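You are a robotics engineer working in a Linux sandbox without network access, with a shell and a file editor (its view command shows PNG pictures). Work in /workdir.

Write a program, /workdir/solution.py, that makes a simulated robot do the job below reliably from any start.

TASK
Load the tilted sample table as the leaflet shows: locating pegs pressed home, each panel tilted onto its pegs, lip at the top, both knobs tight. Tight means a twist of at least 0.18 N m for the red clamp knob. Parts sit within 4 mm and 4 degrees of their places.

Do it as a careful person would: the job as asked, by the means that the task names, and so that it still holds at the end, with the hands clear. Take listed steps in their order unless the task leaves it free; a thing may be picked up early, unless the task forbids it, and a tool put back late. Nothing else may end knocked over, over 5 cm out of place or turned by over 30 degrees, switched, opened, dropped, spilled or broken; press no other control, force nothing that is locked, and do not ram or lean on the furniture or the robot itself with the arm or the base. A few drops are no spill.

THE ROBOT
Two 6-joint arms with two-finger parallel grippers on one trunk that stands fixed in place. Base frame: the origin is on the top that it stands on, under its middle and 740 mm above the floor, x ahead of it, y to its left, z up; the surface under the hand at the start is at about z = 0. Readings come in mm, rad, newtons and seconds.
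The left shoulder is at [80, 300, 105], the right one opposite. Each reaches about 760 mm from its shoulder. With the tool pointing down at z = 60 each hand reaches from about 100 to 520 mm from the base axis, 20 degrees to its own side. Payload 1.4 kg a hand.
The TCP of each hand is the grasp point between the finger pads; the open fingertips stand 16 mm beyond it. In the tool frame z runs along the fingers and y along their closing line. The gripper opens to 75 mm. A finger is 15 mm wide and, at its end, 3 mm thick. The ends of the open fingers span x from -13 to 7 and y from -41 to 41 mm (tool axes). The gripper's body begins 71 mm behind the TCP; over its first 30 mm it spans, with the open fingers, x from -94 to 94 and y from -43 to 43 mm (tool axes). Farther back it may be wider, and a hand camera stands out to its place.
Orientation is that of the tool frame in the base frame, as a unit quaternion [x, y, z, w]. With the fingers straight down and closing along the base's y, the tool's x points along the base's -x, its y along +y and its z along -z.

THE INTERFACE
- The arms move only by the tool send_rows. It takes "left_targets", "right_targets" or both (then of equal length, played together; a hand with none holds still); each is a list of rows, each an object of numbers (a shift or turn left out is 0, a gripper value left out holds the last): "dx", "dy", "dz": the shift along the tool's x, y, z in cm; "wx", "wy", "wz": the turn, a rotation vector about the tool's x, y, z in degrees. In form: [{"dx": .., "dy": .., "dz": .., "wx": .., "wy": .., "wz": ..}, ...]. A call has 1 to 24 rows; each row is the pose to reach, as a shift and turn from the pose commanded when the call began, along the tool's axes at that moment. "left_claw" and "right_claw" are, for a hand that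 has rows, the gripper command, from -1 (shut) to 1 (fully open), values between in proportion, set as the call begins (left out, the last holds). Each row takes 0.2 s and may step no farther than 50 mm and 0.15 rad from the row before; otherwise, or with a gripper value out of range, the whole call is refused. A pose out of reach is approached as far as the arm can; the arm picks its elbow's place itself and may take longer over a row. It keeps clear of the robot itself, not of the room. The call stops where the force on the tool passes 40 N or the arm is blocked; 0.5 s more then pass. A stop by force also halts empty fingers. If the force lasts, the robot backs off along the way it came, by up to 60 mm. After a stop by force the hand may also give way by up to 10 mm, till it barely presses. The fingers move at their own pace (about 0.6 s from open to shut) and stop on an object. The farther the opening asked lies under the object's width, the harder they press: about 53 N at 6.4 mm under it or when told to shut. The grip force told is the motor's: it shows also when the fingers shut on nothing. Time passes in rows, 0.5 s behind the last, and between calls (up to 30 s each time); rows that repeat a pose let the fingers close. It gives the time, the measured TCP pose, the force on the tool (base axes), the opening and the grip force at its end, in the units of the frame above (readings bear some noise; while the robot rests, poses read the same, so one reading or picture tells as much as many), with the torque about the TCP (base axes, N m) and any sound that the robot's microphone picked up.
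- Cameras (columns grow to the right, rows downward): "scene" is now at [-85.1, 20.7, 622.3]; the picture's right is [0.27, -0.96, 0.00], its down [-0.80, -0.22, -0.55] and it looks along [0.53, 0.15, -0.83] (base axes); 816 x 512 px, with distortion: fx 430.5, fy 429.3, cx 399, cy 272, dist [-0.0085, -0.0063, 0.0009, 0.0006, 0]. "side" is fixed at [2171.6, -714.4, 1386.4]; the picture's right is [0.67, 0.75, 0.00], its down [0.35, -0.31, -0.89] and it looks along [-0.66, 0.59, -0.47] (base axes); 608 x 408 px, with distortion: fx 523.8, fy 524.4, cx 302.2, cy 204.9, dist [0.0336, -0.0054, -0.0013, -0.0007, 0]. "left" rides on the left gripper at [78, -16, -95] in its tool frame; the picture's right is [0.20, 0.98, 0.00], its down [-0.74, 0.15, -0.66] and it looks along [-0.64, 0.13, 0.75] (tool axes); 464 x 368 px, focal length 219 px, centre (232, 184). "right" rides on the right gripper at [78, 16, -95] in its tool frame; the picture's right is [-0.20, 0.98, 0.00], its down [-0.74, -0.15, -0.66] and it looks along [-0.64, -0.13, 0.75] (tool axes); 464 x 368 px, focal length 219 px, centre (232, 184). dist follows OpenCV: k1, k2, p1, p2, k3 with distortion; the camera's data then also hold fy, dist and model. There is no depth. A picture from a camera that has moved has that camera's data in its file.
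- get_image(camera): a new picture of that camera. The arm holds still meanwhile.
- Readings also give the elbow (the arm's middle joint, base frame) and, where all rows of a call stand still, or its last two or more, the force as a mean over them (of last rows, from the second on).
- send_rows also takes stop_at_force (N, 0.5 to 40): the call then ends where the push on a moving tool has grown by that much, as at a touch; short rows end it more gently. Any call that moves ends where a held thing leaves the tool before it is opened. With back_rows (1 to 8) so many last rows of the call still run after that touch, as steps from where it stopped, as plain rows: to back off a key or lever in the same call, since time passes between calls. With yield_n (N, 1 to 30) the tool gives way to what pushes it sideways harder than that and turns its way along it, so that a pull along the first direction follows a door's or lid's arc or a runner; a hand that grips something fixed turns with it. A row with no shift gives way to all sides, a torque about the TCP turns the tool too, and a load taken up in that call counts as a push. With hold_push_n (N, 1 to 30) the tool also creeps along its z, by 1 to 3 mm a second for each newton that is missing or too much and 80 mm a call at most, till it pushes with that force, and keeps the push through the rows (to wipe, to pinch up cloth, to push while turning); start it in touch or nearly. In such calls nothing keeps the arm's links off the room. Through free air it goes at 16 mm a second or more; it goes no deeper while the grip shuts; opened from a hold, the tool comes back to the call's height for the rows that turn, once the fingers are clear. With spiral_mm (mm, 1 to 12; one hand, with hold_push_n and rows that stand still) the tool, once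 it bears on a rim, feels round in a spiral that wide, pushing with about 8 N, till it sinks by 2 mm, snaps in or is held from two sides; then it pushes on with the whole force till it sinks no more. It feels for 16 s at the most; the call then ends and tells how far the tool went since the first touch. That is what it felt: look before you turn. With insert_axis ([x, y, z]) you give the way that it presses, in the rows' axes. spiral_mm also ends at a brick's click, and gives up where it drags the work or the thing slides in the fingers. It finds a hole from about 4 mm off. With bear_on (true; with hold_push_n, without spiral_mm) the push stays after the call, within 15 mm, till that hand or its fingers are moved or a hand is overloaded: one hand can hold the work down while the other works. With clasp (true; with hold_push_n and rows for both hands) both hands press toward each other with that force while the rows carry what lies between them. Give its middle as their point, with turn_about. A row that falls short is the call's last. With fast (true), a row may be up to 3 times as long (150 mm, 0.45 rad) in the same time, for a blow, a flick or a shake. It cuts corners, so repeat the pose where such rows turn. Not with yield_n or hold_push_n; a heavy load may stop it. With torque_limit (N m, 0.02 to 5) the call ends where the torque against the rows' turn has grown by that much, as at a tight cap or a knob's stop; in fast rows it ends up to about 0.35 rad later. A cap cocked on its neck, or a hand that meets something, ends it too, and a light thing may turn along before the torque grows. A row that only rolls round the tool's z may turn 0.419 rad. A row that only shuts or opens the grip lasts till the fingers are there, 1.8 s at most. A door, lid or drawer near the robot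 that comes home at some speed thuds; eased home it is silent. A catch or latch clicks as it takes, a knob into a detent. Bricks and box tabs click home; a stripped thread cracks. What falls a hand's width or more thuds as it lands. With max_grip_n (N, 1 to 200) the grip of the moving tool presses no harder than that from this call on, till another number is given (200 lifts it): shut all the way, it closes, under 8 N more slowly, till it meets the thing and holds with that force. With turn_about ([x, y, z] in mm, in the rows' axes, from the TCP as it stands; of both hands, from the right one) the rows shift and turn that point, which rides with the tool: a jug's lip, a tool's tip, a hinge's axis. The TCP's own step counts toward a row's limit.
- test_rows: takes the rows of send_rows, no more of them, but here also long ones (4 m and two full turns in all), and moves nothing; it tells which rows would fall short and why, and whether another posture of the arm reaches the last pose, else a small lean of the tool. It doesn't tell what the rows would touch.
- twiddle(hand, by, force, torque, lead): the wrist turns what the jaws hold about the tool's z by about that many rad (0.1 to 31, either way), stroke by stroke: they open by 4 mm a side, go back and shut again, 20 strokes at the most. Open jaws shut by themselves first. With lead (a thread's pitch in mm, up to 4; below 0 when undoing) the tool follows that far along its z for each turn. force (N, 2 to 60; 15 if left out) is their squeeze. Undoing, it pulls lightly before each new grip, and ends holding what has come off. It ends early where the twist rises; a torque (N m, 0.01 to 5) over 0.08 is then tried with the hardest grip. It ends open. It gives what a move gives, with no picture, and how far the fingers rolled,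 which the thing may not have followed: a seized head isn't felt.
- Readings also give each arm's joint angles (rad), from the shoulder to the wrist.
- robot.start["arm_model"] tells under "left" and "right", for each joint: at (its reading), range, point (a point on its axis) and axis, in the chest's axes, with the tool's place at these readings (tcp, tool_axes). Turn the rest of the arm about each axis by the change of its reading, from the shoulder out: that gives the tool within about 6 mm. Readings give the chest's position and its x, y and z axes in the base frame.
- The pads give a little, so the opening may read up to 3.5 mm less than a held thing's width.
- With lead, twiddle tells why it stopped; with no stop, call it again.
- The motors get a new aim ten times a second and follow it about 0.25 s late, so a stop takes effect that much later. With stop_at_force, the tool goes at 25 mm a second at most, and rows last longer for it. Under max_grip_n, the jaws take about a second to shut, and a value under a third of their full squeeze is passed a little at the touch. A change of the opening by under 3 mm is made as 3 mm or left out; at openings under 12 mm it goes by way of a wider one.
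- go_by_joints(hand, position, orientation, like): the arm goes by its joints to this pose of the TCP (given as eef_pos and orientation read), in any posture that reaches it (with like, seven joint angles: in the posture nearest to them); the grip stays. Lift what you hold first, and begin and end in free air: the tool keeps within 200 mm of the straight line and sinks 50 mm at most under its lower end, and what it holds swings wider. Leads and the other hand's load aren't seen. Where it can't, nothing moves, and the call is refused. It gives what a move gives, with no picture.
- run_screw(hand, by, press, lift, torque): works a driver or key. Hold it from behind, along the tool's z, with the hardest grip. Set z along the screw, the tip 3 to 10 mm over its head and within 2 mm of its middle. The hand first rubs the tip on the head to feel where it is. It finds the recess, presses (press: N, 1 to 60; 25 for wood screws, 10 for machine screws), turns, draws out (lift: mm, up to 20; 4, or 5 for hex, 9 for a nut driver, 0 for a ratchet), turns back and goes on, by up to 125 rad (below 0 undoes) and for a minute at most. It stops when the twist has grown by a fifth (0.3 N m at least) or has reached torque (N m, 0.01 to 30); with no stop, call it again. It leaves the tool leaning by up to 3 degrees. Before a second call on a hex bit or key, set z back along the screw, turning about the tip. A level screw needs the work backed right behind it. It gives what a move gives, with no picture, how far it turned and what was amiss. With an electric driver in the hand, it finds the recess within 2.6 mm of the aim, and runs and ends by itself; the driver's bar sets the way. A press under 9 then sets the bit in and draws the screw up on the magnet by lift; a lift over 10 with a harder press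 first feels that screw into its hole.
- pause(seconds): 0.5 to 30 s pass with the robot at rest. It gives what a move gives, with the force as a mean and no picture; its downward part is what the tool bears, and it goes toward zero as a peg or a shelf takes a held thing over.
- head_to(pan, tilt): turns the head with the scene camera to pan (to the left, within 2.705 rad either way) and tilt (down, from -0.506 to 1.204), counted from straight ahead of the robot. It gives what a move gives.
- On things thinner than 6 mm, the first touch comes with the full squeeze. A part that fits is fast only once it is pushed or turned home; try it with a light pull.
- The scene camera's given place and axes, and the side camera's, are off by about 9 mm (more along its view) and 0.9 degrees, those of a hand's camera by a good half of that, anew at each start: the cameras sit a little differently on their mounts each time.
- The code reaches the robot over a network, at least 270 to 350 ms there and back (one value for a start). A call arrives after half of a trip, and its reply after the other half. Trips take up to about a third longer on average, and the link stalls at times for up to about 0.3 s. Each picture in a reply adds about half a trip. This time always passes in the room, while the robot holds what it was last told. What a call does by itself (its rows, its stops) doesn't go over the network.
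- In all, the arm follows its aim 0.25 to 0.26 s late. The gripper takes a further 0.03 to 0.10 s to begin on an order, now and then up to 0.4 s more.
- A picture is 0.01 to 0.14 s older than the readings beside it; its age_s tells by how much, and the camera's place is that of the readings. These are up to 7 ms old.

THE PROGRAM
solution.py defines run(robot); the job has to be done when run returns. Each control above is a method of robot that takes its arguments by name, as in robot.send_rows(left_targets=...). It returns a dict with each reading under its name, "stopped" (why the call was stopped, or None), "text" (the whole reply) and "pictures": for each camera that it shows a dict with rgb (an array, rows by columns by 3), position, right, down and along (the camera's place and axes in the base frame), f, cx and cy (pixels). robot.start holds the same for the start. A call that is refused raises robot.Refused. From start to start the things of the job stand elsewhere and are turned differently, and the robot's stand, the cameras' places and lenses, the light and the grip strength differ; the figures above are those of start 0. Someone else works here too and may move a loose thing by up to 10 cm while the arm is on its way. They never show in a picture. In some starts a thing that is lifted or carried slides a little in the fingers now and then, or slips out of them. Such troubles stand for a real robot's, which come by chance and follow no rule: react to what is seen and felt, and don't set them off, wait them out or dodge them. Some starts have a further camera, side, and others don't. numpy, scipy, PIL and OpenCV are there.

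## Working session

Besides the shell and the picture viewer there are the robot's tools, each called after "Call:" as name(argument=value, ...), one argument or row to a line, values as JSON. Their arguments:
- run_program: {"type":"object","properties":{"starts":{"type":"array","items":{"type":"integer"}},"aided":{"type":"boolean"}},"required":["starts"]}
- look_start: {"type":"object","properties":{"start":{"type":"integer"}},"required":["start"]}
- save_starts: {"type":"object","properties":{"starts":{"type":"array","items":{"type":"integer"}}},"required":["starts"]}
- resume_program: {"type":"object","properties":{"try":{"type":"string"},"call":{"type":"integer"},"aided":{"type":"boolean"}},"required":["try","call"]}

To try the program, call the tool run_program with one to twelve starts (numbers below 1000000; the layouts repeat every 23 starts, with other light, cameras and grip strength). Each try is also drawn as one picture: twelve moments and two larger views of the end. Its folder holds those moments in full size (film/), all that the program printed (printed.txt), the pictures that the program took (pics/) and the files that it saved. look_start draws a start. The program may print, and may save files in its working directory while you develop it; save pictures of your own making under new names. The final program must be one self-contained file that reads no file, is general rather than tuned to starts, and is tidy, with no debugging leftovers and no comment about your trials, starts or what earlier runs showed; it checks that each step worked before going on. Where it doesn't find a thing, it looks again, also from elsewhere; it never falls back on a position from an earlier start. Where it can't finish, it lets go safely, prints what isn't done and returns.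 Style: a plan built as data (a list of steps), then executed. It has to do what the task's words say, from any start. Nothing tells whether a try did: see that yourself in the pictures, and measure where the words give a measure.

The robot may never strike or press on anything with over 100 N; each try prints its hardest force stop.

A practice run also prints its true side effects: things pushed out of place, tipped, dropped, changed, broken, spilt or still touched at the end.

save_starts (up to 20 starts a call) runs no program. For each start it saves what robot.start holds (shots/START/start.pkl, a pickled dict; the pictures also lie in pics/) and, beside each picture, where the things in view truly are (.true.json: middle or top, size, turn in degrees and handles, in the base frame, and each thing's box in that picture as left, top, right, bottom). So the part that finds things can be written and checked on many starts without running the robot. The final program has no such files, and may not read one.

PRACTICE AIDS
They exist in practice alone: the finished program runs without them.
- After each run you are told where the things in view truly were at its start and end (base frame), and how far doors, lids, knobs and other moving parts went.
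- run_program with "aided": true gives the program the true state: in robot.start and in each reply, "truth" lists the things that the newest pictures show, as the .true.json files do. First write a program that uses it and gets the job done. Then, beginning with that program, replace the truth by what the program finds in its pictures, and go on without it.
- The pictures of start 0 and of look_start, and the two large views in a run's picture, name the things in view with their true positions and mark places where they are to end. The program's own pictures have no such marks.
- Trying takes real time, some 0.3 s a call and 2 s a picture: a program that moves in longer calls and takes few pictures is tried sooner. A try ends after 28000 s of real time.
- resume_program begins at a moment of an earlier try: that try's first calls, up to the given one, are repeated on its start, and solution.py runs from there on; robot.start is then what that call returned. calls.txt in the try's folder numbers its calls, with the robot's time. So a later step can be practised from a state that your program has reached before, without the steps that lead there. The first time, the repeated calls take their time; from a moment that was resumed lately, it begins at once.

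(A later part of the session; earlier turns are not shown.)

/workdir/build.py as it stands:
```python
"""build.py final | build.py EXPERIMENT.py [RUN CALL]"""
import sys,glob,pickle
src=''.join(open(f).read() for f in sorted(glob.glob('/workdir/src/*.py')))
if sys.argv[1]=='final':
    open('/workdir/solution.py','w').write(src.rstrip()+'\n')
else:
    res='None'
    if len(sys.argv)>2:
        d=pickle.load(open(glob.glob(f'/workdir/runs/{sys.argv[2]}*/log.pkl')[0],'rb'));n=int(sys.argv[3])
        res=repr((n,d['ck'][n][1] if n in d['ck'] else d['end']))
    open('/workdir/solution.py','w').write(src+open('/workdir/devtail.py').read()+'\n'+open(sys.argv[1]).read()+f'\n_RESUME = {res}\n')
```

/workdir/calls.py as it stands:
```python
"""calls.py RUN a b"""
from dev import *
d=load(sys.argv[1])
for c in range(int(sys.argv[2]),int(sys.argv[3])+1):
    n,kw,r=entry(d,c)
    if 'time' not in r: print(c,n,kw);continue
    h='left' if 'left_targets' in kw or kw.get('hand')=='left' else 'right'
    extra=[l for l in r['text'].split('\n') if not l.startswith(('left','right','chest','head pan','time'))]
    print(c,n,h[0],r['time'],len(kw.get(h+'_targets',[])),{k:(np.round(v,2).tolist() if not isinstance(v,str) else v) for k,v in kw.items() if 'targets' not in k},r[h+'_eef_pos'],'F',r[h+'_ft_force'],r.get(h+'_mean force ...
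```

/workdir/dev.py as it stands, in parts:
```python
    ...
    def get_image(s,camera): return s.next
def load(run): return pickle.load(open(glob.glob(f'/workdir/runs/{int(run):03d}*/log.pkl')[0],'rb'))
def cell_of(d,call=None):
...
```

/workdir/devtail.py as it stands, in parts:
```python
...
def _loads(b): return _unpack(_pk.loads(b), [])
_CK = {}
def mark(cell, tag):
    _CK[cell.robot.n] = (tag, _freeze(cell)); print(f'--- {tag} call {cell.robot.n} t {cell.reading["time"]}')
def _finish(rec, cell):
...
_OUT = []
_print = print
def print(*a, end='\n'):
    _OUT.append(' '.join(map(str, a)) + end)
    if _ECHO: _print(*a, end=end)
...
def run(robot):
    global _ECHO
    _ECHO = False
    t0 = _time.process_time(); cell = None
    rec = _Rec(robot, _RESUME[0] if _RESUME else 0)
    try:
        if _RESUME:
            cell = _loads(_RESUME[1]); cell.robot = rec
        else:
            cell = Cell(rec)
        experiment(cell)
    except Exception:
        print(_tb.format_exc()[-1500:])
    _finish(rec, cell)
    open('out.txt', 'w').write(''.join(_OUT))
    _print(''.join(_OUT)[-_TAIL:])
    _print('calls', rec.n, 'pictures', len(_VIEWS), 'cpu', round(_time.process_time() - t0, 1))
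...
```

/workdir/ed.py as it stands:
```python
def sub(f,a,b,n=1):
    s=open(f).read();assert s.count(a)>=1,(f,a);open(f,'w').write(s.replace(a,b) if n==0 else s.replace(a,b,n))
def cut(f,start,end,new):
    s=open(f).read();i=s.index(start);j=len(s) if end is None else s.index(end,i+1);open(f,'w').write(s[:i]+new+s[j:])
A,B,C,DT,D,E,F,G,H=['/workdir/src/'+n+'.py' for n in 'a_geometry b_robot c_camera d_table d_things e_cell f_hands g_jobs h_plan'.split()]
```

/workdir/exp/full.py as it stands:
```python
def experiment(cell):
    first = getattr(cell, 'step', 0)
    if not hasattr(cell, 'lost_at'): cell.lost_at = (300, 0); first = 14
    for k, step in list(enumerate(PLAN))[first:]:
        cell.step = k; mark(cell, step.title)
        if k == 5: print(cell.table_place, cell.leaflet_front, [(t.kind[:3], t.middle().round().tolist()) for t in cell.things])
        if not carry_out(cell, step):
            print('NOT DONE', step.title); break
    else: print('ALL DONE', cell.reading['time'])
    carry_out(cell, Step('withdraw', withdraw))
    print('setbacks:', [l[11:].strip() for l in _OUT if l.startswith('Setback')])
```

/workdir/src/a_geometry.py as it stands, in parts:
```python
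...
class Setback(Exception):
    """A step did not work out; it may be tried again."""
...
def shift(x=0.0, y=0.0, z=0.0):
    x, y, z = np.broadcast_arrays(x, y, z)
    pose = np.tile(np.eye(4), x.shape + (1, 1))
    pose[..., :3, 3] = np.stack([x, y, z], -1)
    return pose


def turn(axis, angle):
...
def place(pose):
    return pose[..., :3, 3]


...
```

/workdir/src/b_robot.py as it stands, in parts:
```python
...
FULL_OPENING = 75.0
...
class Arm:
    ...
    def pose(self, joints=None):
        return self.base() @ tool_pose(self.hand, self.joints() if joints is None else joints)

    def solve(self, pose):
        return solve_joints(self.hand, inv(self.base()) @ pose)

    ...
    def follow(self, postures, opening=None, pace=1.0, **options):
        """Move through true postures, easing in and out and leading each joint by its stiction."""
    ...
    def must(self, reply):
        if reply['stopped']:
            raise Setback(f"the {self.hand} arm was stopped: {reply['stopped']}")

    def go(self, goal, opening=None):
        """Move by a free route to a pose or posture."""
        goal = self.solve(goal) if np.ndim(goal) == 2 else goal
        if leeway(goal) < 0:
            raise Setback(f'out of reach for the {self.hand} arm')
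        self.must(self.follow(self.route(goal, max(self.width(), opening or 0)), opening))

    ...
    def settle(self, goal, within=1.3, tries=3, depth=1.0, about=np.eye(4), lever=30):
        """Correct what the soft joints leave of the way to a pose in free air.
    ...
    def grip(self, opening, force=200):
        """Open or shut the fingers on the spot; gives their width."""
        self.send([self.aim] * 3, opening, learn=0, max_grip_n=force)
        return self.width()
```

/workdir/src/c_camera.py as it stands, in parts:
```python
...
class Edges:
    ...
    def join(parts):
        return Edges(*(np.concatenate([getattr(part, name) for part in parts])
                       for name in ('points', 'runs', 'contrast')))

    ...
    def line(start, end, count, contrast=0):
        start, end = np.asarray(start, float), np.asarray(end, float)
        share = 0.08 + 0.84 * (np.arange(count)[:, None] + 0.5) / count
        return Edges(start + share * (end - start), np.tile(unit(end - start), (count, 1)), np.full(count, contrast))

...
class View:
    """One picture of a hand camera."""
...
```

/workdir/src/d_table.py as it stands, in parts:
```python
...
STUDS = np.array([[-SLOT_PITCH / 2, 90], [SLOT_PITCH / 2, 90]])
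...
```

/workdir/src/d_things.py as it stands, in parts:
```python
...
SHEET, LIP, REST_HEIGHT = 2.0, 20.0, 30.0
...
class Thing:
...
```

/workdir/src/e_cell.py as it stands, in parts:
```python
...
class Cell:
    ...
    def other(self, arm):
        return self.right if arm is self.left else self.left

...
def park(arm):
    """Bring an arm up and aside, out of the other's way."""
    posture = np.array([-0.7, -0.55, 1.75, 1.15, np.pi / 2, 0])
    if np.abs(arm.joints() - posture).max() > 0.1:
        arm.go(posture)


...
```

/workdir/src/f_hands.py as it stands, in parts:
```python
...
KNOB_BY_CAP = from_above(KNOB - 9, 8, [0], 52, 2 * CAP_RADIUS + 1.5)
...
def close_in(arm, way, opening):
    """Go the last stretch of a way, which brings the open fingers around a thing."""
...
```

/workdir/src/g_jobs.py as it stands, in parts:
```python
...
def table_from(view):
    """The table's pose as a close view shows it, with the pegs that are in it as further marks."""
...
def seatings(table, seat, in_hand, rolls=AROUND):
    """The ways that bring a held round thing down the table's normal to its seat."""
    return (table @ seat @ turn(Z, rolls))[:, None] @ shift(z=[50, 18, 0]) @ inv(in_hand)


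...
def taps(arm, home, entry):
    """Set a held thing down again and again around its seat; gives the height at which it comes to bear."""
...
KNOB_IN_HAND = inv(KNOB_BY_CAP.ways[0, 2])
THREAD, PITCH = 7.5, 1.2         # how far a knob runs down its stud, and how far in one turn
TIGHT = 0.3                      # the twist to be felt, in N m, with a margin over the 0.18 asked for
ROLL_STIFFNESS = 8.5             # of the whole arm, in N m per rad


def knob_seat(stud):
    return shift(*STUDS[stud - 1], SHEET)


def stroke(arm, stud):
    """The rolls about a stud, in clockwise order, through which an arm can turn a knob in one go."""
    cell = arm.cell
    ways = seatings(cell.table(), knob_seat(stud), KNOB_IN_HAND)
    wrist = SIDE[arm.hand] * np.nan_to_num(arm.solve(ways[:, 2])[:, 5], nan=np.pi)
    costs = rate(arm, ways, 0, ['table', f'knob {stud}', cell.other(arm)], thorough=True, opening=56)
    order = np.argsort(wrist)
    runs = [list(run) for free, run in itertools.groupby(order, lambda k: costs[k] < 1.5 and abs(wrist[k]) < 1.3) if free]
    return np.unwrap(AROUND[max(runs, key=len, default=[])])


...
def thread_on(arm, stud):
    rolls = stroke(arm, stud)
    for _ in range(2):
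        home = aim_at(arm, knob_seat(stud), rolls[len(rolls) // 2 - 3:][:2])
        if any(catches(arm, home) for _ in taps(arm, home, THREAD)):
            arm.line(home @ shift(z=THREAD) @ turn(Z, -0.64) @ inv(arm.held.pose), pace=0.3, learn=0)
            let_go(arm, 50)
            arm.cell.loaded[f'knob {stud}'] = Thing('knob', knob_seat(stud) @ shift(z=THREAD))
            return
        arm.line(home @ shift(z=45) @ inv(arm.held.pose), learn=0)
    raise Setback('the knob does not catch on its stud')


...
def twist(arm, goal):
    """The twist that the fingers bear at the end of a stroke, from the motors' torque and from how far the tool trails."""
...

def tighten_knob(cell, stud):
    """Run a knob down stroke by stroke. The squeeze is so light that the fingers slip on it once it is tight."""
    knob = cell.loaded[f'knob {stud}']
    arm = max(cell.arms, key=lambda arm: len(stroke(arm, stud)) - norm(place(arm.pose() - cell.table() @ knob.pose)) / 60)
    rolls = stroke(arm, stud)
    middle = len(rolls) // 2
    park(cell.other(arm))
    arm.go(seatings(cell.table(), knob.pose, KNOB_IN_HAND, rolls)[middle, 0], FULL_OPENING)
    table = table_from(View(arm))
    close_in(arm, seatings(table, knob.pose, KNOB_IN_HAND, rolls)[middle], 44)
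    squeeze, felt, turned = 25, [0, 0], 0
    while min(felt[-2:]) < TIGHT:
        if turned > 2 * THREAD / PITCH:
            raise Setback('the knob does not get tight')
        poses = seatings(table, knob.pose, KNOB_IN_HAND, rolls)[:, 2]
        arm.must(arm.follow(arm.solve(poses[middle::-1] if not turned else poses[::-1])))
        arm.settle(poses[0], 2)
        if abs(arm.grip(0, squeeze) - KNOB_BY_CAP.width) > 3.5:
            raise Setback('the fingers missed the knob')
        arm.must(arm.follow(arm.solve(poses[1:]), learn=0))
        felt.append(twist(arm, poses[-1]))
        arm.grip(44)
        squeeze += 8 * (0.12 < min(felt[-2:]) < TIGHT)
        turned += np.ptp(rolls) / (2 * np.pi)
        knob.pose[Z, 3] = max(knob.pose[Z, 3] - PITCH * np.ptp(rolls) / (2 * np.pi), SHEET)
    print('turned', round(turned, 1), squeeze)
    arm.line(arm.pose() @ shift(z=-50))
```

View /workdir/v/a.png

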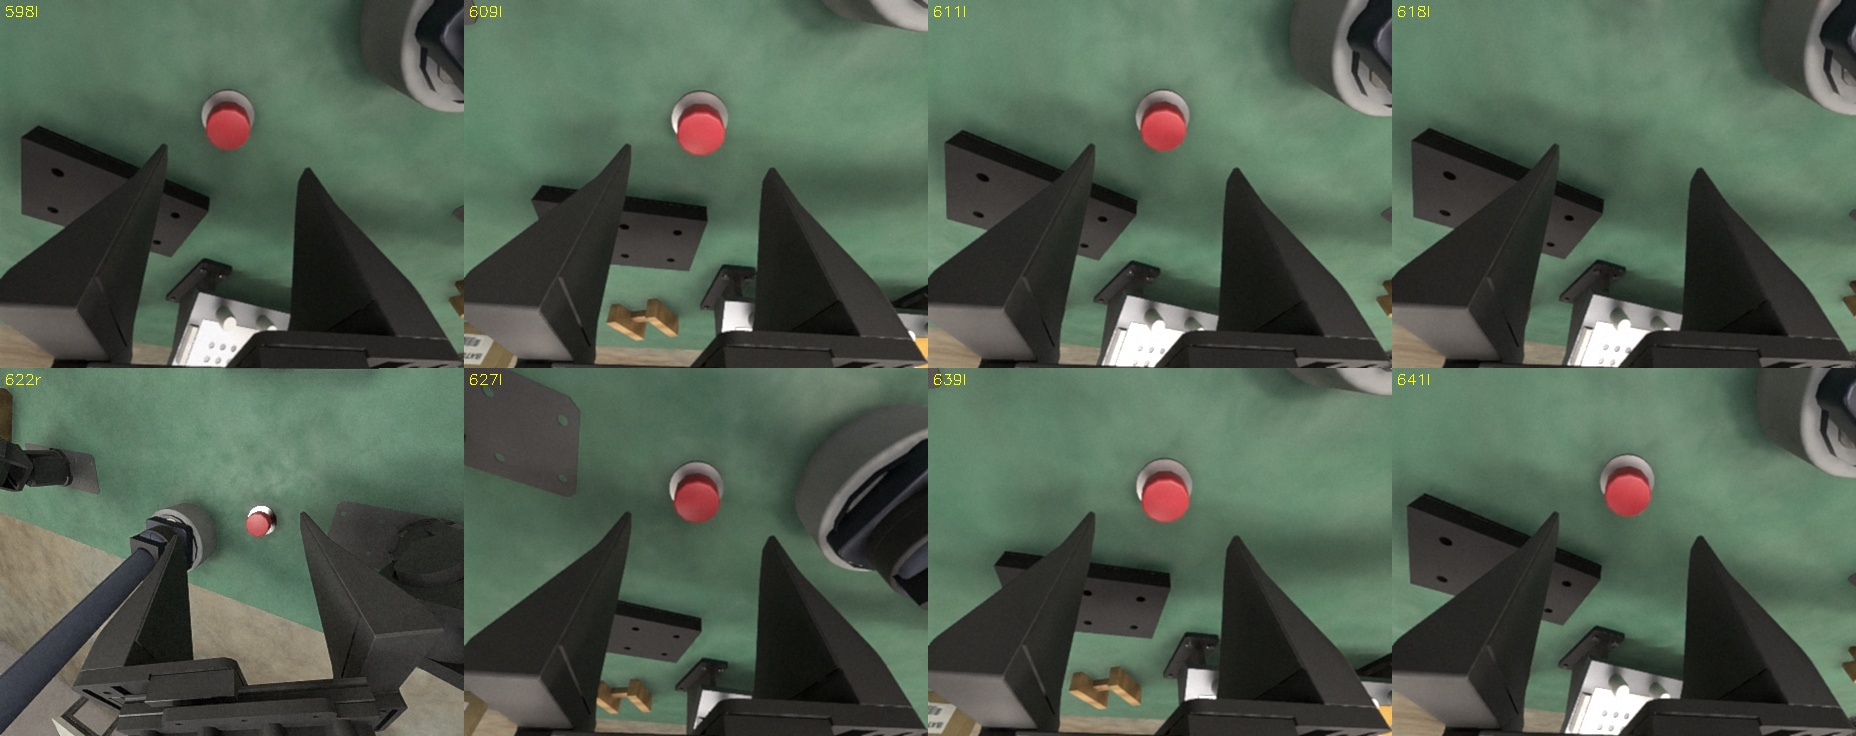

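```bash
cd /workdir && python3 - <<'E'
from ed import *
cut(G,"def knob_seat(stud):","def stroke(",'''def knob_seat(stud):
    """Where a knob sits when its thread has just caught."""
    return shift(*STUDS[stud - 1], SHEET + THREAD)


''')
sub(G,"for _ in taps(arm, home, THREAD)):\n            arm.line(home @ shift(z=THREAD) @ turn(Z, -0.64)","for _ in taps(arm, home, 0)):\n            arm.line(home @ turn(Z, -0.64)")
sub(G,"Thing('knob', knob_seat(stud) @ shift(z=THREAD))","Thing('knob', knob_seat(stud))")
cut(G,"def tighten_knob(",None,'''def turn_knob(arm, poses, squeeze):
    """One stroke through tool poses; gives the twist at its end, or None where it was cut short."""
    arm.settle(poses[0], 2.5)
    if abs(arm.grip(0, squeeze) - KNOB_BY_CAP.width) > 3.5:
        raise Setback('the fingers missed the knob')
    reply = arm.follow(arm.solve(poses[1:]), learn=0, **(BRISKLY if len(poses) > 4 else {'pace': 0.5}))
    felt = None if reply['stopped'] else twist(arm, poses[-1])
    arm.grip(44)
    return felt


def tighten_knob(cell, stud):
    """Run a knob down stroke by stroke. The squeeze is so light that the fingers slip on it once it is tight."""
    knob = cell.loaded[f'knob {stud}']
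    arm = max(cell.arms, key=lambda arm: len(stroke(arm, stud)) - norm(place(arm.pose() - cell.table() @ knob.pose)) / 60)
    rolls = stroke(arm, stud)
    at = len(rolls) // 2
    park(cell.other(arm))
    arm.go(seatings(cell.table(), knob.pose, KNOB_IN_HAND, rolls)[at, 0], FULL_OPENING)
    table = table_from(View(arm))
    close_in(arm, seatings(table, knob.pose, KNOB_IN_HAND, rolls)[at], 44)
    squeeze, resists = 25, False
    for _ in range(60):
        poses = seatings(table, knob.pose, KNOB_IN_HAND, rolls)[:, 2]
        first, last = (len(rolls) // 2 - 2, len(rolls) // 2 + 1) if resists else (0, len(rolls) - 1)
        at = np.argmin(norm(poses[:, :3, X] - arm.pose()[:3, X], axis=-1))
        arm.must(arm.follow(arm.solve(poses[np.linspace(at, first, abs(at - first) + 1).astype(int)]), **BRISKLY))
        felt = turn_knob(arm, poses[first:last + 1], squeeze)
        if resists and felt is not None and felt > TIGHT:
            print('tight', squeeze, knob.pose[Z, 3].round(1))
            return arm.line(arm.pose() @ shift(z=-50))
        squeeze += 8 * (resists and felt is not None and felt > 0.12)
        resists = felt is None or felt > 0.12
        knob.pose[Z, 3] = max(knob.pose[Z, 3] - PITCH * (rolls[first] - rolls[last]) / (2 * np.pi), SHEET)
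    raise Setback('the knob does not get tight')


''')
sub(G,"ROLL_STIFFNESS = 8.5             # of the whole arm, in N m per rad\n","ROLL_STIFFNESS = 8.5             # of the whole arm, in N m per rad\nBRISKLY = {'pace': 2.2, 'fast': True}\n")
sub('exp/full.py',"print('setbacks:', [l[11:].strip() for l in _OUT if l.startswith('Setback')])","print('setbacks:', [l[11:].strip()[:70] for l in _OUT if l.startswith(('Setback', 'While'))], 'NOT DONE' if any('NOT DONE' in l for l in _OUT) else 'DONE')")
sub('devtail.py',"_print(''.join(_OUT)[-_TAIL:])","_print(''.join(_OUT[-1:])[-_TAIL:])")
sub('devtail.py',"print(f'--- {tag} call {cell.robot.n} t {cell.reading[\"time\"]}')","print(f'--- {tag} call {cell.robot.n} t {cell.reading[\"time\"]} real {_time.time() - _T0:.0f}')")
sub('devtail.py',"_CK = {}","_CK = {}; _T0 = _time.time()")
E
python3 build.py exp/full.py && python3 - <<'E'
import pickle
L=pickle.load(open('/workdir/layouts.pkl','rb'))
for k,v in sorted(L.items()):
    print(k,'knobs',[tuple(map(int,c[:2])) for n,c,y,t in v if 'knob' in n],'lying',sum('peg' in n and 'block' not in n and c[2]<15 for n,c,y,t in v),'black',[(tuple(map(int,c[:2])),y) for n,c,y,t in v if 'black' in n])
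E
```

```text
0 knobs [(417, -219), (435, -332)] lying 3 black [((523, -87), -61.0)]
1 knobs [(405, -318), (538, -287)] lying 3 black [((541, -136), -57.0)]
2 knobs [(425, -274), (428, -207)] lying 5 black [((609, -66), -91.0)]
3 knobs [(413, -219), (457, -348)] lying 4 black [((527, -164), -90.0)]
4 knobs [(341, -320), (524, -305)] lying 5 black [((549, -188), -80.0)]
5 knobs [(275, -368), (423, -381)] lying 4 black [((492, -116), -97.0)]
6 knobs [(317, -409), (562, -372)] lying 4 black [((506, -208), -59.0)]
7 knobs [(465, -337), (547, -264)] lying 2 black [((560, -96), -74.0)]
8 knobs [(444, -341), (540, -397)] lying 6 black [((597, -160), -108.0)]
9 knobs [(544, -307), (574, -433)] lying 4 black [((497, -208), -91.0)]
10 knobs [(422, -306), (448, -151)] lying 4 black [((584, -175), -119.0)]
11 knobs [(303, -374), (528, -396)] lying 0 black [((541, -150), -106.0)]
12 knobs [(435, -377), (703, -395)] lying 3 black [((504, -269), -90.0)]
13 knobs [(331, -325), (513, -226)] lying 3 black [((534, -113), -78.0)]
14 knobs [(540, -303), (612, -287)] lying 3 black [((484, -189), -76.0)]
15 knobs [(446, -385), (554, -354)] lying 4 black [((563, -142), -118.0)]
16 knobs [(354, -387), (529, -306)] lying 2 black [((624, -140), -69.0)]
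17 knobs [(484, -279), (592, -382)] lying 4 black [((512, -184), -89.0)]
18 knobs [(349, -421), (536, -416)] lying 1 black [((570, -204), -68.0)]
19 knobs [(334, -367), (508, -317)] lying 4 black [((599, -115), -126.0)]
20 knobs [(351, -312), (402, -403)] lying 3 black [((597, -131), -114.0)]
21 knobs [(370, -284), (511, -264)] lying 4 black [((535, -138), -67.0)]
22 knobs [(358, -498), (427, -456)] lying 2 black [((459, -296), -71.0)]
```

Call:
run_program(
  starts=[1,2,3],
)

```text
start 1: the program ran to its end; ended at 516 s after 253 calls; force stops 0; side effects: none; picture: runs/040_start1/film.png
truly, at the start (base frame, mm): silver sample panel middle [268.0, 372.0, 41.0], turned -64.0 degrees; gold sample panel middle [469.0, 472.0, 41.0], turned -113.0 degrees; black sample panel middle [541.0, -136.0, 41.0], turned -57.0 degrees; white locating peg middle [241.0, -29.0, 10.0], turned 76.0 degrees; white locating peg middle [296.0, 51.0, 10.0], turned 31.0 degrees; white locating peg middle [300.0, -148.0, 25.0], turned -98.0 degrees; white locating peg middle [353.0, -156.0, 25.0], turned -98.0 degrees; white locating peg middle [172.0, -238.0, 10.0], turned 126.0 degrees; white locating peg middle [346.0, -207.0, 25.0], turned -98.0 degrees; red clamp knob middle [405.0, -318.0, 13.0], turned -68.0 degrees; red clamp knob middle [538.0, -287.0, 13.0], turned 30.0 degrees; peg block middle [327.0, -152.0, 10.0], turned -98.0 degrees; panel rest middle [268.0, 372.0, 15.0], turned -64.0 degrees; panel rest middle [541.0, -136.0, 15.0], turned -57.0 degrees; panel rest middle [469.0, 472.0, 15.0], turned -113.0 degrees; batch tag carton middle [750.0, -485.0, 45.0], turned -101.0 degrees
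truly, at the end (base frame, mm): silver sample panel middle [268.0, 372.0, 41.0], turned -64.0 degrees; gold sample panel middle [469.0, 472.0, 41.0], turned -113.0 degrees; black sample panel middle [541.0, -136.0, 41.0], turned -57.0 degrees; white locating peg middle [187.0, 67.0, 10.0], turned -61.0 degrees; white locating peg middle [221.0, -449.0, 10.0], turned 50.0 degrees; white locating peg middle [379.0, 55.0, 67.0], turned -67.0 degrees; white locating peg middle [378.0, 119.0, 67.0], turned -59.0 degrees; white locating peg middle [172.0, -238.0, 10.0], turned 126.0 degrees; white locating peg middle [379.0, -7.0, 67.0], turned -49.0 degrees; red clamp knob middle [405.0, -318.0, 13.0], turned -68.0 degrees; red clamp knob middle [538.0, -287.0, 13.0], turned 30.0 degrees; panel rest middle [268.0, 372.0, 15.0], turned -64.0 degrees; panel rest middle [469.0, 472.0, 15.0], turned -113.0 degrees; peg block middle [326.0, -152.0, 10.0], turned -98.0 degrees
t get at the peg.', 'ng the right hand: no free spot for the peg.', '"press peg 3 home": the right hand cannot get at the peg.', 'ng the right hand: no free spot for the peg.', '"press peg 3 home": the peg is not where it was seen.', 'ng the right hand: no free spot for the peg.', '"press peg 3 home": the right hand cannot get at the peg.', 'ng the right hand: no free spot for the peg.'] NOT DONE

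calls 251 pictures 51 cpu 46.4

start 2: the program ran to its end; ended at 1434 s after 679 calls; force stops 0; side effects: none; picture: runs/040_start2/film.png
truly, at the start (base frame, mm): silver sample panel middle [270.0, 357.0, 41.0], turned -85.0 degrees; gold sample panel middle [486.0, 462.0, 41.0], turned -99.0 degrees; black sample panel middle [609.0, -66.0, 41.0], turned -91.0 degrees; white locating peg middle [294.0, 48.0, 10.0], turned -20.0 degrees; white locating peg middle [312.0, -46.0, 10.0], turned -161.0 degrees; white locating peg middle [114.0, -56.0, 10.0], turned 158.0 degrees; white locating peg middle [439.0, -116.0, 10.0], turned 97.0 degrees; white locating peg middle [209.0, -175.0, 10.0], turned 91.0 degrees; white locating peg middle [342.0, -222.0, 25.0], turned -90.0 degrees; red clamp knob middle [428.0, -207.0, 13.0], turned 49.0 degrees; red clamp knob middle [425.0, -274.0, 13.0], turned 169.0 degrees; panel rest middle [270.0, 357.0, 15.0], turned -85.0 degrees; peg block middle [315.0, -170.0, 10.0], turned -90.0 degrees; panel rest middle [486.0, 462.0, 15.0], turned -99.0 degrees; panel rest middle [609.0, -66.0, 15.0], turned -91.0 degrees; batch tag carton middle [750.0, -485.0, 45.0], turned -101.0 degrees
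truly, at the end (base frame, mm): silver sample panel middle [432.0, 25.0, 133.0], turned -90.0 degrees; gold sample panel middle [432.0, 278.0, 133.0], turned -90.0 degrees; black sample panel middle [432.0, 152.0, 133.0], turned -90.0 degrees; white locating peg middle [379.0, 245.0, 67.0], turned -89.0 degrees; white locating peg middle [378.0, 55.0, 67.0], turned -61.0 degrees; white locating peg middle [378.0, 307.0, 67.0], turned -9.0 degrees; white locating peg middle [378.0, 181.0, 67.0], turned -109.0 degrees; white locating peg middle [379.0, -7.0, 67.0], turned -39.0 degrees; red clamp knob middle [433.0, 87.0, 139.0], turned 61.0 degrees; red clamp knob middle [433.0, 213.0, 139.0], turned 179.0 degrees; panel rest middle [270.0, 357.0, 15.0], turned -85.0 degrees; panel rest middle [486.0, 462.0, 15.0], turned -99.0 degrees; peg block middle [315.0, -170.0, 10.0], turned -90.0 degrees
setbacks: ['"press peg 1 home": no peg can be taken.'] DONE

calls 679 pictures 89 cpu 52.8

start 3: the program ran to its end; ended at 1455 s after 656 calls; force stops 0; side effects: none; picture: runs/040_start3/film.png
truly, at the start (base frame, mm): silver sample panel middle [194.0, 399.0, 41.0], turned -81.0 degrees; gold sample panel middle [388.0, 459.0, 41.0], turned -76.0 degrees; black sample panel middle [527.0, -164.0, 41.0], turned -90.0 degrees; white locating peg middle [217.0, -26.0, 10.0], turned 98.0 degrees; white locating peg middle [163.0, -80.0, 10.0], turned 14.0 degrees; white locating peg middle [138.0, -186.0, 10.0], turned 138.0 degrees; white locating peg middle [292.0, -220.0, 25.0], turned -90.0 degrees; white locating peg middle [314.0, -396.0, 10.0], turned -49.0 degrees; white locating peg middle [292.0, -272.0, 25.0], turned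 -90.0 degrees; red clamp knob middle [413.0, -219.0, 13.0], turned -103.0 degrees; red clamp knob middle [457.0, -348.0, 13.0], turned -97.0 degrees; peg block middle [265.0, -220.0, 10.0], turned -90.0 degrees; panel rest middle [194.0, 399.0, 15.0], turned -81.0 degrees; panel rest middle [527.0, -164.0, 15.0], turned -90.0 degrees; panel rest middle [388.0, 459.0, 15.0], turned -76.0 degrees; batch tag carton middle [700.0, -535.0, 45.0], turned -101.0 degrees
truly, at the end (base frame, mm): silver sample panel middle [382.0, -25.0, 133.0], turned -90.0 degrees; gold sample panel middle [382.0, 227.0, 133.0], turned -90.0 degrees; black sample panel middle [382.0, 100.0, 133.0], turned -90.0 degrees; white locating peg middle [329.0, 195.0, 67.0], turned -120.0 degrees; white locating peg middle [329.0, 131.0, 67.0], turned 75.0 degrees; white locating peg middle [329.0, 69.0, 67.0], turned -74.0 degrees; white locating peg middle [329.0, -57.0, 67.0], turned -83.0 degrees; white locating peg middle [329.0, 257.0, 67.0], turned -106.0 degrees; white locating peg middle [329.0, 5.0, 67.0], turned -131.0 degrees; red clamp knob middle [383.0, 163.0, 139.0], turned 73.0 degrees; red clamp knob middle [383.0, 37.0, 139.0], turned -138.0 degrees; panel rest middle [194.0, 399.0, 15.0], turned -81.0 degrees; panel rest middle [387.0, 459.0, 15.0], turned -77.0 degrees; peg block middle [264.0, -220.0, 10.0], turned -90.0 degrees
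setbacks: [] DONE

calls 656 pictures 76 cpu 43.4
```

```bash
cd /workdir && for r in $(ls -d runs/* | tail -3); do echo == $r; grep -E -- '---|Setback|While|Error' $r/out.txt | cut -c1-150; done
```

```text
== runs/040_start1
--- study the table with the left hand call 0 t 0.0 real 0
--- survey the left of the bench call 19 t 36.4 real 48
--- study the table with the right hand call 30 t 59.0 real 79
--- survey the right of the bench call 49 t 101.0 real 128
--- find all parts call 65 t 133.1 real 174
--- press peg 6 home call 65 t 133.1 real 174
--- press peg 5 home call 87 t 173.0 real 236
--- press peg 4 home call 110 t 212.5 real 298
--- press peg 3 home call 128 t 245.5 real 347
held 12 0.8 [ 1.3  0.2 -0.2 -0.  -0.2 -0. ] table 122 0.84 [-0.6  0.  -0.4] tap0 [ 0.3  2.8 11.3] 9.9 tap1 [ 0.2  1.9 11.6] 10.3 tap2 [-2.8 -1.  11.6]
While freeing the right hand: row 1 steps farther than a row can; nothing moved.
While freeing the right hand: no free spot for the peg.
held 27 0.84 [ 0.6  0.3 -1.  -0.   0.3  0. ] Setback in "press peg 3 home": the right hand cannot get at the peg.
While freeing the right hand: no free spot for the peg.
held 27 0.84 [ 0.7  0.3  0.8 -0.   0.2 -0. ] Setback in "press peg 3 home": the right hand cannot get at the peg.
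While freeing the right hand: no free spot for the peg.
Setback in "press peg 3 home": the peg is not where it was seen.
While freeing the right hand: no free spot for the peg.
held 27 0.84 [ 0.7  0.5  0.7 -0.   0.4  0. ] Setback in "press peg 3 home": the right hand cannot get at the peg.
While freeing the right hand: no free spot for the peg.
== runs/040_start2
--- study the table with the left hand call 0 t 0.0 real 0
--- survey the left of the bench call 19 t 36.9 real 48
--- study the table with the right hand call 30 t 63.0 real 83
--- survey the right of the bench call 49 t 108.1 real 135
--- find all parts call 65 t 140.7 real 180
--- press peg 6 home call 65 t 140.7 real 180
--- press peg 5 home call 89 t 184.0 real 244
--- press peg 4 home call 137 t 270.7 real 382
--- press peg 3 home call 173 t 349.2 real 496
--- press peg 2 home call 206 t 415.1 real 596
--- press peg 1 home call 254 t 516.8 real 741
Setback in "press peg 1 home": no peg can be taken.
--- tilt the gold panel onto its pegs call 354 t 702.8 real 1010
--- tilt the black panel onto its pegs call 386 t 760.1 real 1102
--- tilt the silver panel onto its pegs call 417 t 822.9 real 1189
--- start the left knob call 447 t 879.3 real 1275
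--- tighten the left knob call 483 t 958.2 real 1384
--- start the right knob call 558 t 1148.8 real 1625
--- tighten the right knob call 607 t 1247.0 real 1765
== runs/040_start3
--- study the table with the left hand call 0 t 0.0 real 0
--- survey the left of the bench call 21 t 44.7 real 57
--- study the table with the right hand call 31 t 63.8 real 84
--- survey the right of the bench call 50 t 108.7 real 134
--- find all parts call 66 t 141.2 real 180
--- press peg 6 home call 66 t 141.2 real 180
--- press peg 5 home call 85 t 174.8 real 226
--- press peg 4 home call 101 t 206.2 real 276
--- press peg 3 home call 132 t 264.0 real 369
--- press peg 2 home call 163 t 334.9 real 480
--- press peg 1 home call 198 t 416.9 real 603
--- tilt the gold panel onto its pegs call 243 t 511.3 real 744
--- tilt the black panel onto its pegs call 270 t 557.0 real 819
--- tilt the silver panel onto its pegs call 300 t 615.7 real 905
--- start the left knob call 326 t 666.1 real 987
--- tighten the left knob call 492 t 1043.2 real 1579
--- start the right knob call 563 t 1228.6 real 1840
--- tighten the right knob call 581 t 1267.3 real 1898
```

```bash
cd /workdir && python3 - <<'E'
from ed import *
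sub('dev.py',"def load(run): return pickle.load(open(glob.glob(f'/workdir/runs/{int(run):03d}*/log.pkl')[0],'rb'))",
"def rundir(run):\n    a=str(run).split('_');return glob.glob(f'/workdir/runs/{int(a[0]):03d}_start'+(a[1] if len(a)>1 else '*'))[0]\ndef load(run): return pickle.load(open(rundir(run)+'/log.pkl','rb'))")
sub('build.py',"glob.glob(f'/workdir/runs/{sys.argv[2]}*/log.pkl')[0]","(glob.glob(f'/workdir/runs/{sys.argv[2]}/log.pkl') or glob.glob(f'/workdir/runs/{sys.argv[2]}*/log.pkl'))[0]")
E
sed -n '7,20p' runs/040_start1/out.txt | cut -c1-1500; python3 calls.py 40_1 150 215 | cut -c1-150 | awk 'NR%4==0 || /stop|heard/'
```

```text
[388.96 152.6    0.  ] 626.0 [('peg', [308.0, 58.0, 10.0]), ('peg', [249.0, -18.0, 10.0]), ('gol', [470.0, 473.0, 30.0]), ('sil', [269.0, 374.0, 33.0]), ('blo', [334.0, -149.0, 19.0]), ('peg', [175.0, -231.0, 10.0]), ('peg', [352.0, -204.0, 31.0]), ('peg', [306.0, -145.0, 32.0]), ('peg', [361.0, -153.0, 32.0]), ('kno', [546.0, -284.0, 18.0]), ('kno', [411.0, -314.0, 17.0]), ('bla', [548.0, -134.0, 31.0])]
held 13 0.87 [ 1.1  0.3 -0.5 -0.  -0.2 -0. ] table 64 0.79 [-0.9  0.3 -0.3] tap0 [-1.3 -0.2 12.6] 12.1 tap1 [-2.7 -3.6 12.2] 11.7 tap2 [ 0.4 -0.5  8.9] 5.4 18 [ 2.2 -1.4  1.6]  25 [ 2.4 -2.8 -3.9] snap right [ 2.7 -1.9 -2.4]
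--- press peg 5 home call 87 t 173.0 real 236
held 14 0.88 [ 1.3  0.2 -0.4 -0.  -0.2  0. ] table 90 0.81 [-1.3 -0.2  0.4] tap0 [-1.1 -1.3 12.1] 11.4 tap1 [ 0.3  1.3 11.7] 11.3 tap2 [-0.8 -0.4 11.7] 7.4 18 [ 1.9 -2.7  0.3]  25 [ 2.3 -2.7 -4.9] snap right [ 3.  -2.5 -3.5]
--- press peg 4 home call 110 t 212.5 real 298
held 10 0.71 [ 1.1  0.2  0.4 -0.   0.1  0. ] table 113 0.8 [-0.6  0.1 -0.9] tap0 [-0.1 -1.2  9.9] 5.3 18 [ 1.1 -2.1 -0.9]  25 [ 1.4 -3.  -4.8] snap right [ 2.6 -1.5 -2.1]
--- press peg 3 home call 128 t 245.5 real 347
held 27 0.87 [ 0.5  0.3 -1.  -0.   0.2  0. ] handover 45 0.9375 [ 0.86  1.76 -2.51]
held 12 0.8 [ 1.3  0.2 -0.2 -0.  -0.2 -0. ] table 122 0.84 [-0.6  0.  -0.4] tap0 [ 0.3  2.8 11.3] 9.9 tap1 [ 0.2  1.9 11.6] 10.3 tap2 [-2.8 -1.  11.6] 9.9 tap3 [-3.3 -4.1 11.2] 9.7 tap4 [ 2.5  3.5 11.8] 10.5 tap5 [-2.4 -0.5 11.4] 10.2 tap6 [ 1.5  1.3 11.6] 10.0 tap7 [ 1.7  3.2 11.1] 10.6 tap8 [-1.3 -2.  11.2] 10.5 Setback in "press peg 3 home": row 1 steps farther than a row can; nothing moved.
While freeing the right hand: row 1 steps farther than a row can; nothing moved.
While freeing the right hand: no free spot for the peg.
held 27 0.84 [ 0.6  0.3 -1.  -0.   0.3  0. ] Setback in "press peg 3 home": the right hand cannot get at the peg.
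put peg [188.  67.  11.]
While freeing the right hand: no free spot for the peg.
153 get_image {'camera': 'right'}
157 send_rows r 310.9 3 {} [346.0, 177.4, 93.5] F [5.8, 15.2, 1.9]  w 18.5 []
161 send_rows r 317.9 6 {} [358.9, 178.3, 87.2] F [-0.1, 7.5, 2.6]  w 18.5 []
165 send_rows r 324.3 3 {} [358.7, 175.5, 84.9] F [-3.2, 6.3, 7.5]  w 18.5 []
169 send_rows r 330.7 3 {} [347.1, 179.8, 92.2] F [2.7, 7.7, 0.4]  w 18.5 []
173 send_rows r 337.6 6 {} [361.9, 177.5, 90.6] F [2.6, 13.5, 4.4]  w 18.5 []
177 send_rows r 344.1 3 {} [364.4, 178.0, 90.6] F [-6.5, -5.3, 4.7]  w 18.5 []
181 send_rows l 350.8 3 {'max_grip_n': 200, 'left_claw': 0.17} [236.0, 446.5, 280.4] F [0.9, -1.8, -0.8] [0.36, -0.32, -1.51] w 44.4 []
185 send_rows l 369.2 14 {'left_claw': 1.0} [231.8, -45.0, 82.6] F [-1.5, 4.5, -1.6]  w 75.1 []
189 send_rows l 375.3 2 {} [234.5, -41.0, 43.1] F [-2.0, 2.5, 0.6]  w 25.5 []
193 send_rows l 380.6 2 {} [233.4, -42.8, 23.4] F [1.4, -2.1, -0.8]  w 25.5 []
197 send_rows l 389.5 15 {} [200.3, 26.5, 45.4] F [-2.1, -1.1, -0.7]  w 6.7 []
201 send_rows l 399.7 4 {} [199.5, 72.2, 32.0] F [0.5, 2.3, 1.0]  w 6.7 []
205 send_rows l 406.7 3 {'max_grip_n': 200, 'left_claw': 1.0} [203.3, 71.4, 71.5] F [-0.3, 0.5, -0.8] [-0.44, 0.52, -2.03] w 74.7 []
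209 get_image {'camera': 'left'}
213 send_rows l 424.4 2 {} [199.1, 75.9, 20.3] F [0.1, -1.5, 2.0]  w 25.5 []
```

```bash
cd /workdir && tail -n +6 runs/040_start2/out.txt | cut -c1-900
```

```text
--- press peg 6 home call 65 t 140.7 real 180
[378.66 149.86  -0.  ] 596.0 [('blo', [311.0, -169.0, 18.0]), ('peg', [297.0, 47.0, 9.0]), ('peg', [302.0, -48.0, 10.0]), ('sil', [256.0, 355.0, 32.0]), ('gol', [475.0, 457.0, 33.0]), ('kno', [422.0, -273.0, 18.0]), ('kno', [424.0, -206.0, 18.0]), ('peg', [338.0, -221.0, 32.0]), ('peg', [205.0, -167.0, 9.0]), ('peg', [104.0, -52.0, 9.0]), ('bla', [607.0, -65.0, 30.0]), ('peg', [435.0, -109.0, 10.0])]
held 16 0.94 [ 1.   0.3  0.3 -0.   0.1  0. ] table 66 0.84 [-0.5  0.2 -0.5] tap0 [-1.1 -2.7 11.6] 10.9 tap1 [ 0.1  1.1 10.9] 10.4 tap2 [ 0.4 -0.3  8.3] 6.0 18 [ 1.  -1.7 -0.2]  25 [ 1.2 -2.7 -5.1] snap right [ 0.3 -0.9 -3. ]
--- press peg 5 home call 89 t 184.0 real 244
held 30 0.88 [-0.5  0.8  0.4 -0.  -0.   0. ] handover 46 0.9583333333333334 [ 0.52 -2.2  -2.06]
held 10 0.71 [ 0.9  0.   1.1 -0.   0.2  0. ] table 161 0.82 [ 2.5 -0.1 -0. ] tap0 [-0.7  0.6 12.6] 12.4 tap1 [-2.2  0.6 12.9] 12.0 tap2 [ 0.5 -0.2 12.9] 12.8 tap3 [ 0.4 -0.5 13.1] 12.9 tap4 [-0.8 -1.1 12.8] 12.8 tap5 [-0.2 -0.4 13.1] 12.7 tap6 [1.7 1.4 9.1] 8.5 18 [1.5 3.  3.3]  25 [ 2.   4.2 -2. ] snap left [ 1.4  1.4 -0.8]
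--- press peg 4 home call 137 t 270.7 real 382
held 32 0.89 [-0.2  0.7  0.8 -0.   0.   0. ] handover 43 0.8958333333333334 [ 0.5  -1.88 -1.85]
held 11 0.69 [-0.1  0.2  0.2 -0.  -0.  -0. ] table 173 0.77 [-0.   0.2 -0.7] tap0 [ 0.1 -0.2  9.5] 8.1 18 [-0.8  0.1  4. ]  25 [-0.7  1.  -0.8] snap left [ 0.3  0.7 -0.3]
--- press peg 3 home call 173 t 349.2 real 496
held 32 0.89 [-0.9  0.8  1.5 -0.   0.1  0. ] handover 44 0.9166666666666666 [ 1.35 -1.42 -2.69]
held 10 0.71 [ 0.8  0.1  1.4 -0.   0.3  0. ] table 198 0.77 [-0.2  0.3 -0.5] tap0 [-4.2 -1.1 12.8] 13.0 tap1 [-0.1 -0.9  8.3] 5.8 18 [-0.7 -0.9  3. ]  25 [-0.6 -0.6 -1. ] snap left [ 1.  -0.6 -0.2]
--- press peg 2 home call 206 t 415.1 real 596
put peg [188. -36.  11.]
held 31 0.89 [-1.1  0.8  1.4 -0.  -0.1  0. ] handover 44 0.9166666666666666 [-0.15 -2.83 -2.64]
held 10 0.67 [ 0.6  0.1  0.8 -0.   0.1  0. ] table 195 0.85 [-0.3 -0.5 -0.5] tap0 [-4.5 -2.3 12.9] 13.9 tap1 [ 0.5 -1.1  9. ] 7.6 18 [ 0.1 -2.2  4.5]  25 [-0.1 -1.3 -0.4] snap left [ 0.5 -0.1  0. ]
--- press peg 1 home call 254 t 516.8 real 741
put peg [298. -25.  10.]
put peg [265.  11.  10.]
put peg [227.  10.  10.]
Setback in "press peg 1 home": no peg can be taken.
put peg [226.   6.  10.]
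held 30 0.88 [-1.   0.8 -0.4 -0.  -0.   0. ] handover 43 0.8958333333333334 [ 0.6  -1.63 -2.92]
held 10 0.67 [-0.1  0.2  0.8 -0.   0.1  0. ] table 104 0.75 [ 0.1 -0.7 -0. ] tap0 [-4.1 -1.3 13.1] 13.9 tap1 [-1.5 -3.3 12.4] 14.0 tap2 [ 0.2 -0.9  7.5] 5.9 18 [-0.1 -1.1  3.5]  25 [-0.4 -1.  -0.4] snap left [ 0.1 -1.2  0.2]
--- tilt the gold panel onto its pegs call 354 t 702.8 real 1010
lip [2, 2, 0, 2] [-0.47 -0.76  1.51] w 3.9 2.7 2.0 1.6 1.6
SLIP? held 317 0.96 [ 4.   0.8  1.8 -0.  -0.2 -0.4] held 236 0.72 [-0.1  0.  -0.2 -0.4  0.3  0. ] table 72 0.8 [-0.9  1.3 -0.3] [-0.3 26.6 41.3 12.1 -0.1 -0.1] [-1.2 19.8  9.8 13.  -0.4 -0.2] held 313 0.96 [-0.1 -0.2  1.1 -0.3 -0.1 -0.1] table 58 0.82 [-0.7  0.5 -0.6] flat [-1.2 -0.3 -0.8 -0.6 -0.2 -0.1]
table 111 0.82 [-1.1  1.  -0.4] final 353 0.96 [-1.2 -0.4 -0.9 -0.7  0.2 -0.1]
--- tilt the black panel onto its pegs call 386 t 760.1 real 1102
lip [2, 4, 1, 8] [-0.04 -0.09 -0.15] w 9.8 5.1 1.6 1.2 1.2
SLIP? held 236 0.77 [ 1.4 -0.9 -1.7  0.3  0.5  0.1] held 203 0.66 [-0.  -0.1  0.  -0.2 -0.1  0. ] table 31 0.94 [-0.1 -0.6 -1.7] [ 0.8 25.2 40.4 12.4  0.5 -0.5] [-0.9 16.4  7.  12.9  0.3 -0.4] held 279 0.91 [ 0.3  0.   0.3  0.1  0.1 -0. ] table 55 0.92 [-0.2 -0.3 -1. ] flat [-1.9  0.   0.4 -0.7  0.2 -0.6]
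table 68 0.85 [ 1.1  0.6 -1.3] final 260 0.71 [-2.6 -0.4 -0.7 -1.   0.2 -0.2]
--- tilt the silver panel onto its pegs call 417 t 822.9 real 1189
lip [1, 2, 0, 1] [ 0.27  0.12 -0.72] w 2.3 2.0 2.0 1.6 1.6
held 322 0.98 [ 1.   0.7  1.6  0.   0.2 -0.5] held 261 0.79 [-0.3  0.   0.4 -0.   0.   0. ] table 19 0.9 [-0.8  0.9  0.5] [-2.5 25.7 42.5 11.8  0.2 -0.2] [-1.3 16.  11.6 12.  -0.4  0.3] held 309 0.94 [-0.2  0.1  0.1 -0.   0.  -0. ] table 35 0.9 [-1.1  0.8  0.6] flat [ 0.5 -0.  -0.7 -0.3 -0.6  0.6]
table 74 0.84 [0.  1.1 0.1] final 337 0.95 [-0.  -0.5 -1.  -0.6  0.4 -0.1]
--- start the left knob call 447 t 879.3 real 1275
put knob [235.   1.  20.]
held 18 0.82 [-0.   0.4 -0.1 -0.   0.4  0. ] table 44 0.58 [-0.4  0.4 -0.8] tap0 [-4.4  0.5  0.7] 0.7 turned [-4.5  4.   0.6] rise 13.1
tap1 [-0.2 -0.3 -0.9] -0.9 turned [ 0.3  1.1 -0.8] rise 2.2
--- tighten the left knob call 483 t 958.2 real 1384
table 52 0.75 [-1.4  0.8 -0.5] (0.01 0.02) (-0.04 -0.02) (-0.02 -0.06) (0.06 -0.05) (0.05 -0.09) (-0.01 -0.11) (0.05 -0.04) (-0.01 -0.08) (0.01 -0.07) (0.02 -0.04) (-0.08 0.01) (-0.03 -0.10) (0.02 -0.01) (-0.01 -0.03) (0.34 0.43) tight 25 2.0
--- start the right knob call 558 t 1148.8 real 1625
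put knob [235.   1.  20.]
held 18 0.82 [ 0.9  0.4 -0.2 -0.   0.7  0. ] table 51 0.88 [-0.5  1.4 -0.9] tap0 [-4.2  1.5  1.4] 1.4 turned [-2.2  4.9  0.4] rise 12.1
tap1 [-3.3 -0.6  0.8] 0.4 turned [-2.8  3.1  0.8] rise 11.8
tap2 [-0.4 -0.3 -0.1] -0.3 turned [-0.7  0.9 -1.1] rise 3.3
--- tighten the right knob call 607 t 1247.0 real 1765
table 69 0.86 [-1.1  1.4 -0.5] (-0.15 -0.09) (0.02 0.01) (-0.04 -0.02) (-0.08 -0.08) (-0.04 -0.04) (-0.07 -0.03) (-0.04 -0.10) (-0.05 -0.14) (-0.06 -0.08) (-0.05 -0.11) (-0.04 -0.08) (-0.06 -0.09) (0.09 -0.07) (-0.04 -0.05) (0.30 0.47) tight 25 2.0
ALL DONE 1430.0
setbacks: ['"press peg 1 home": no peg can be taken.'] DONE
```

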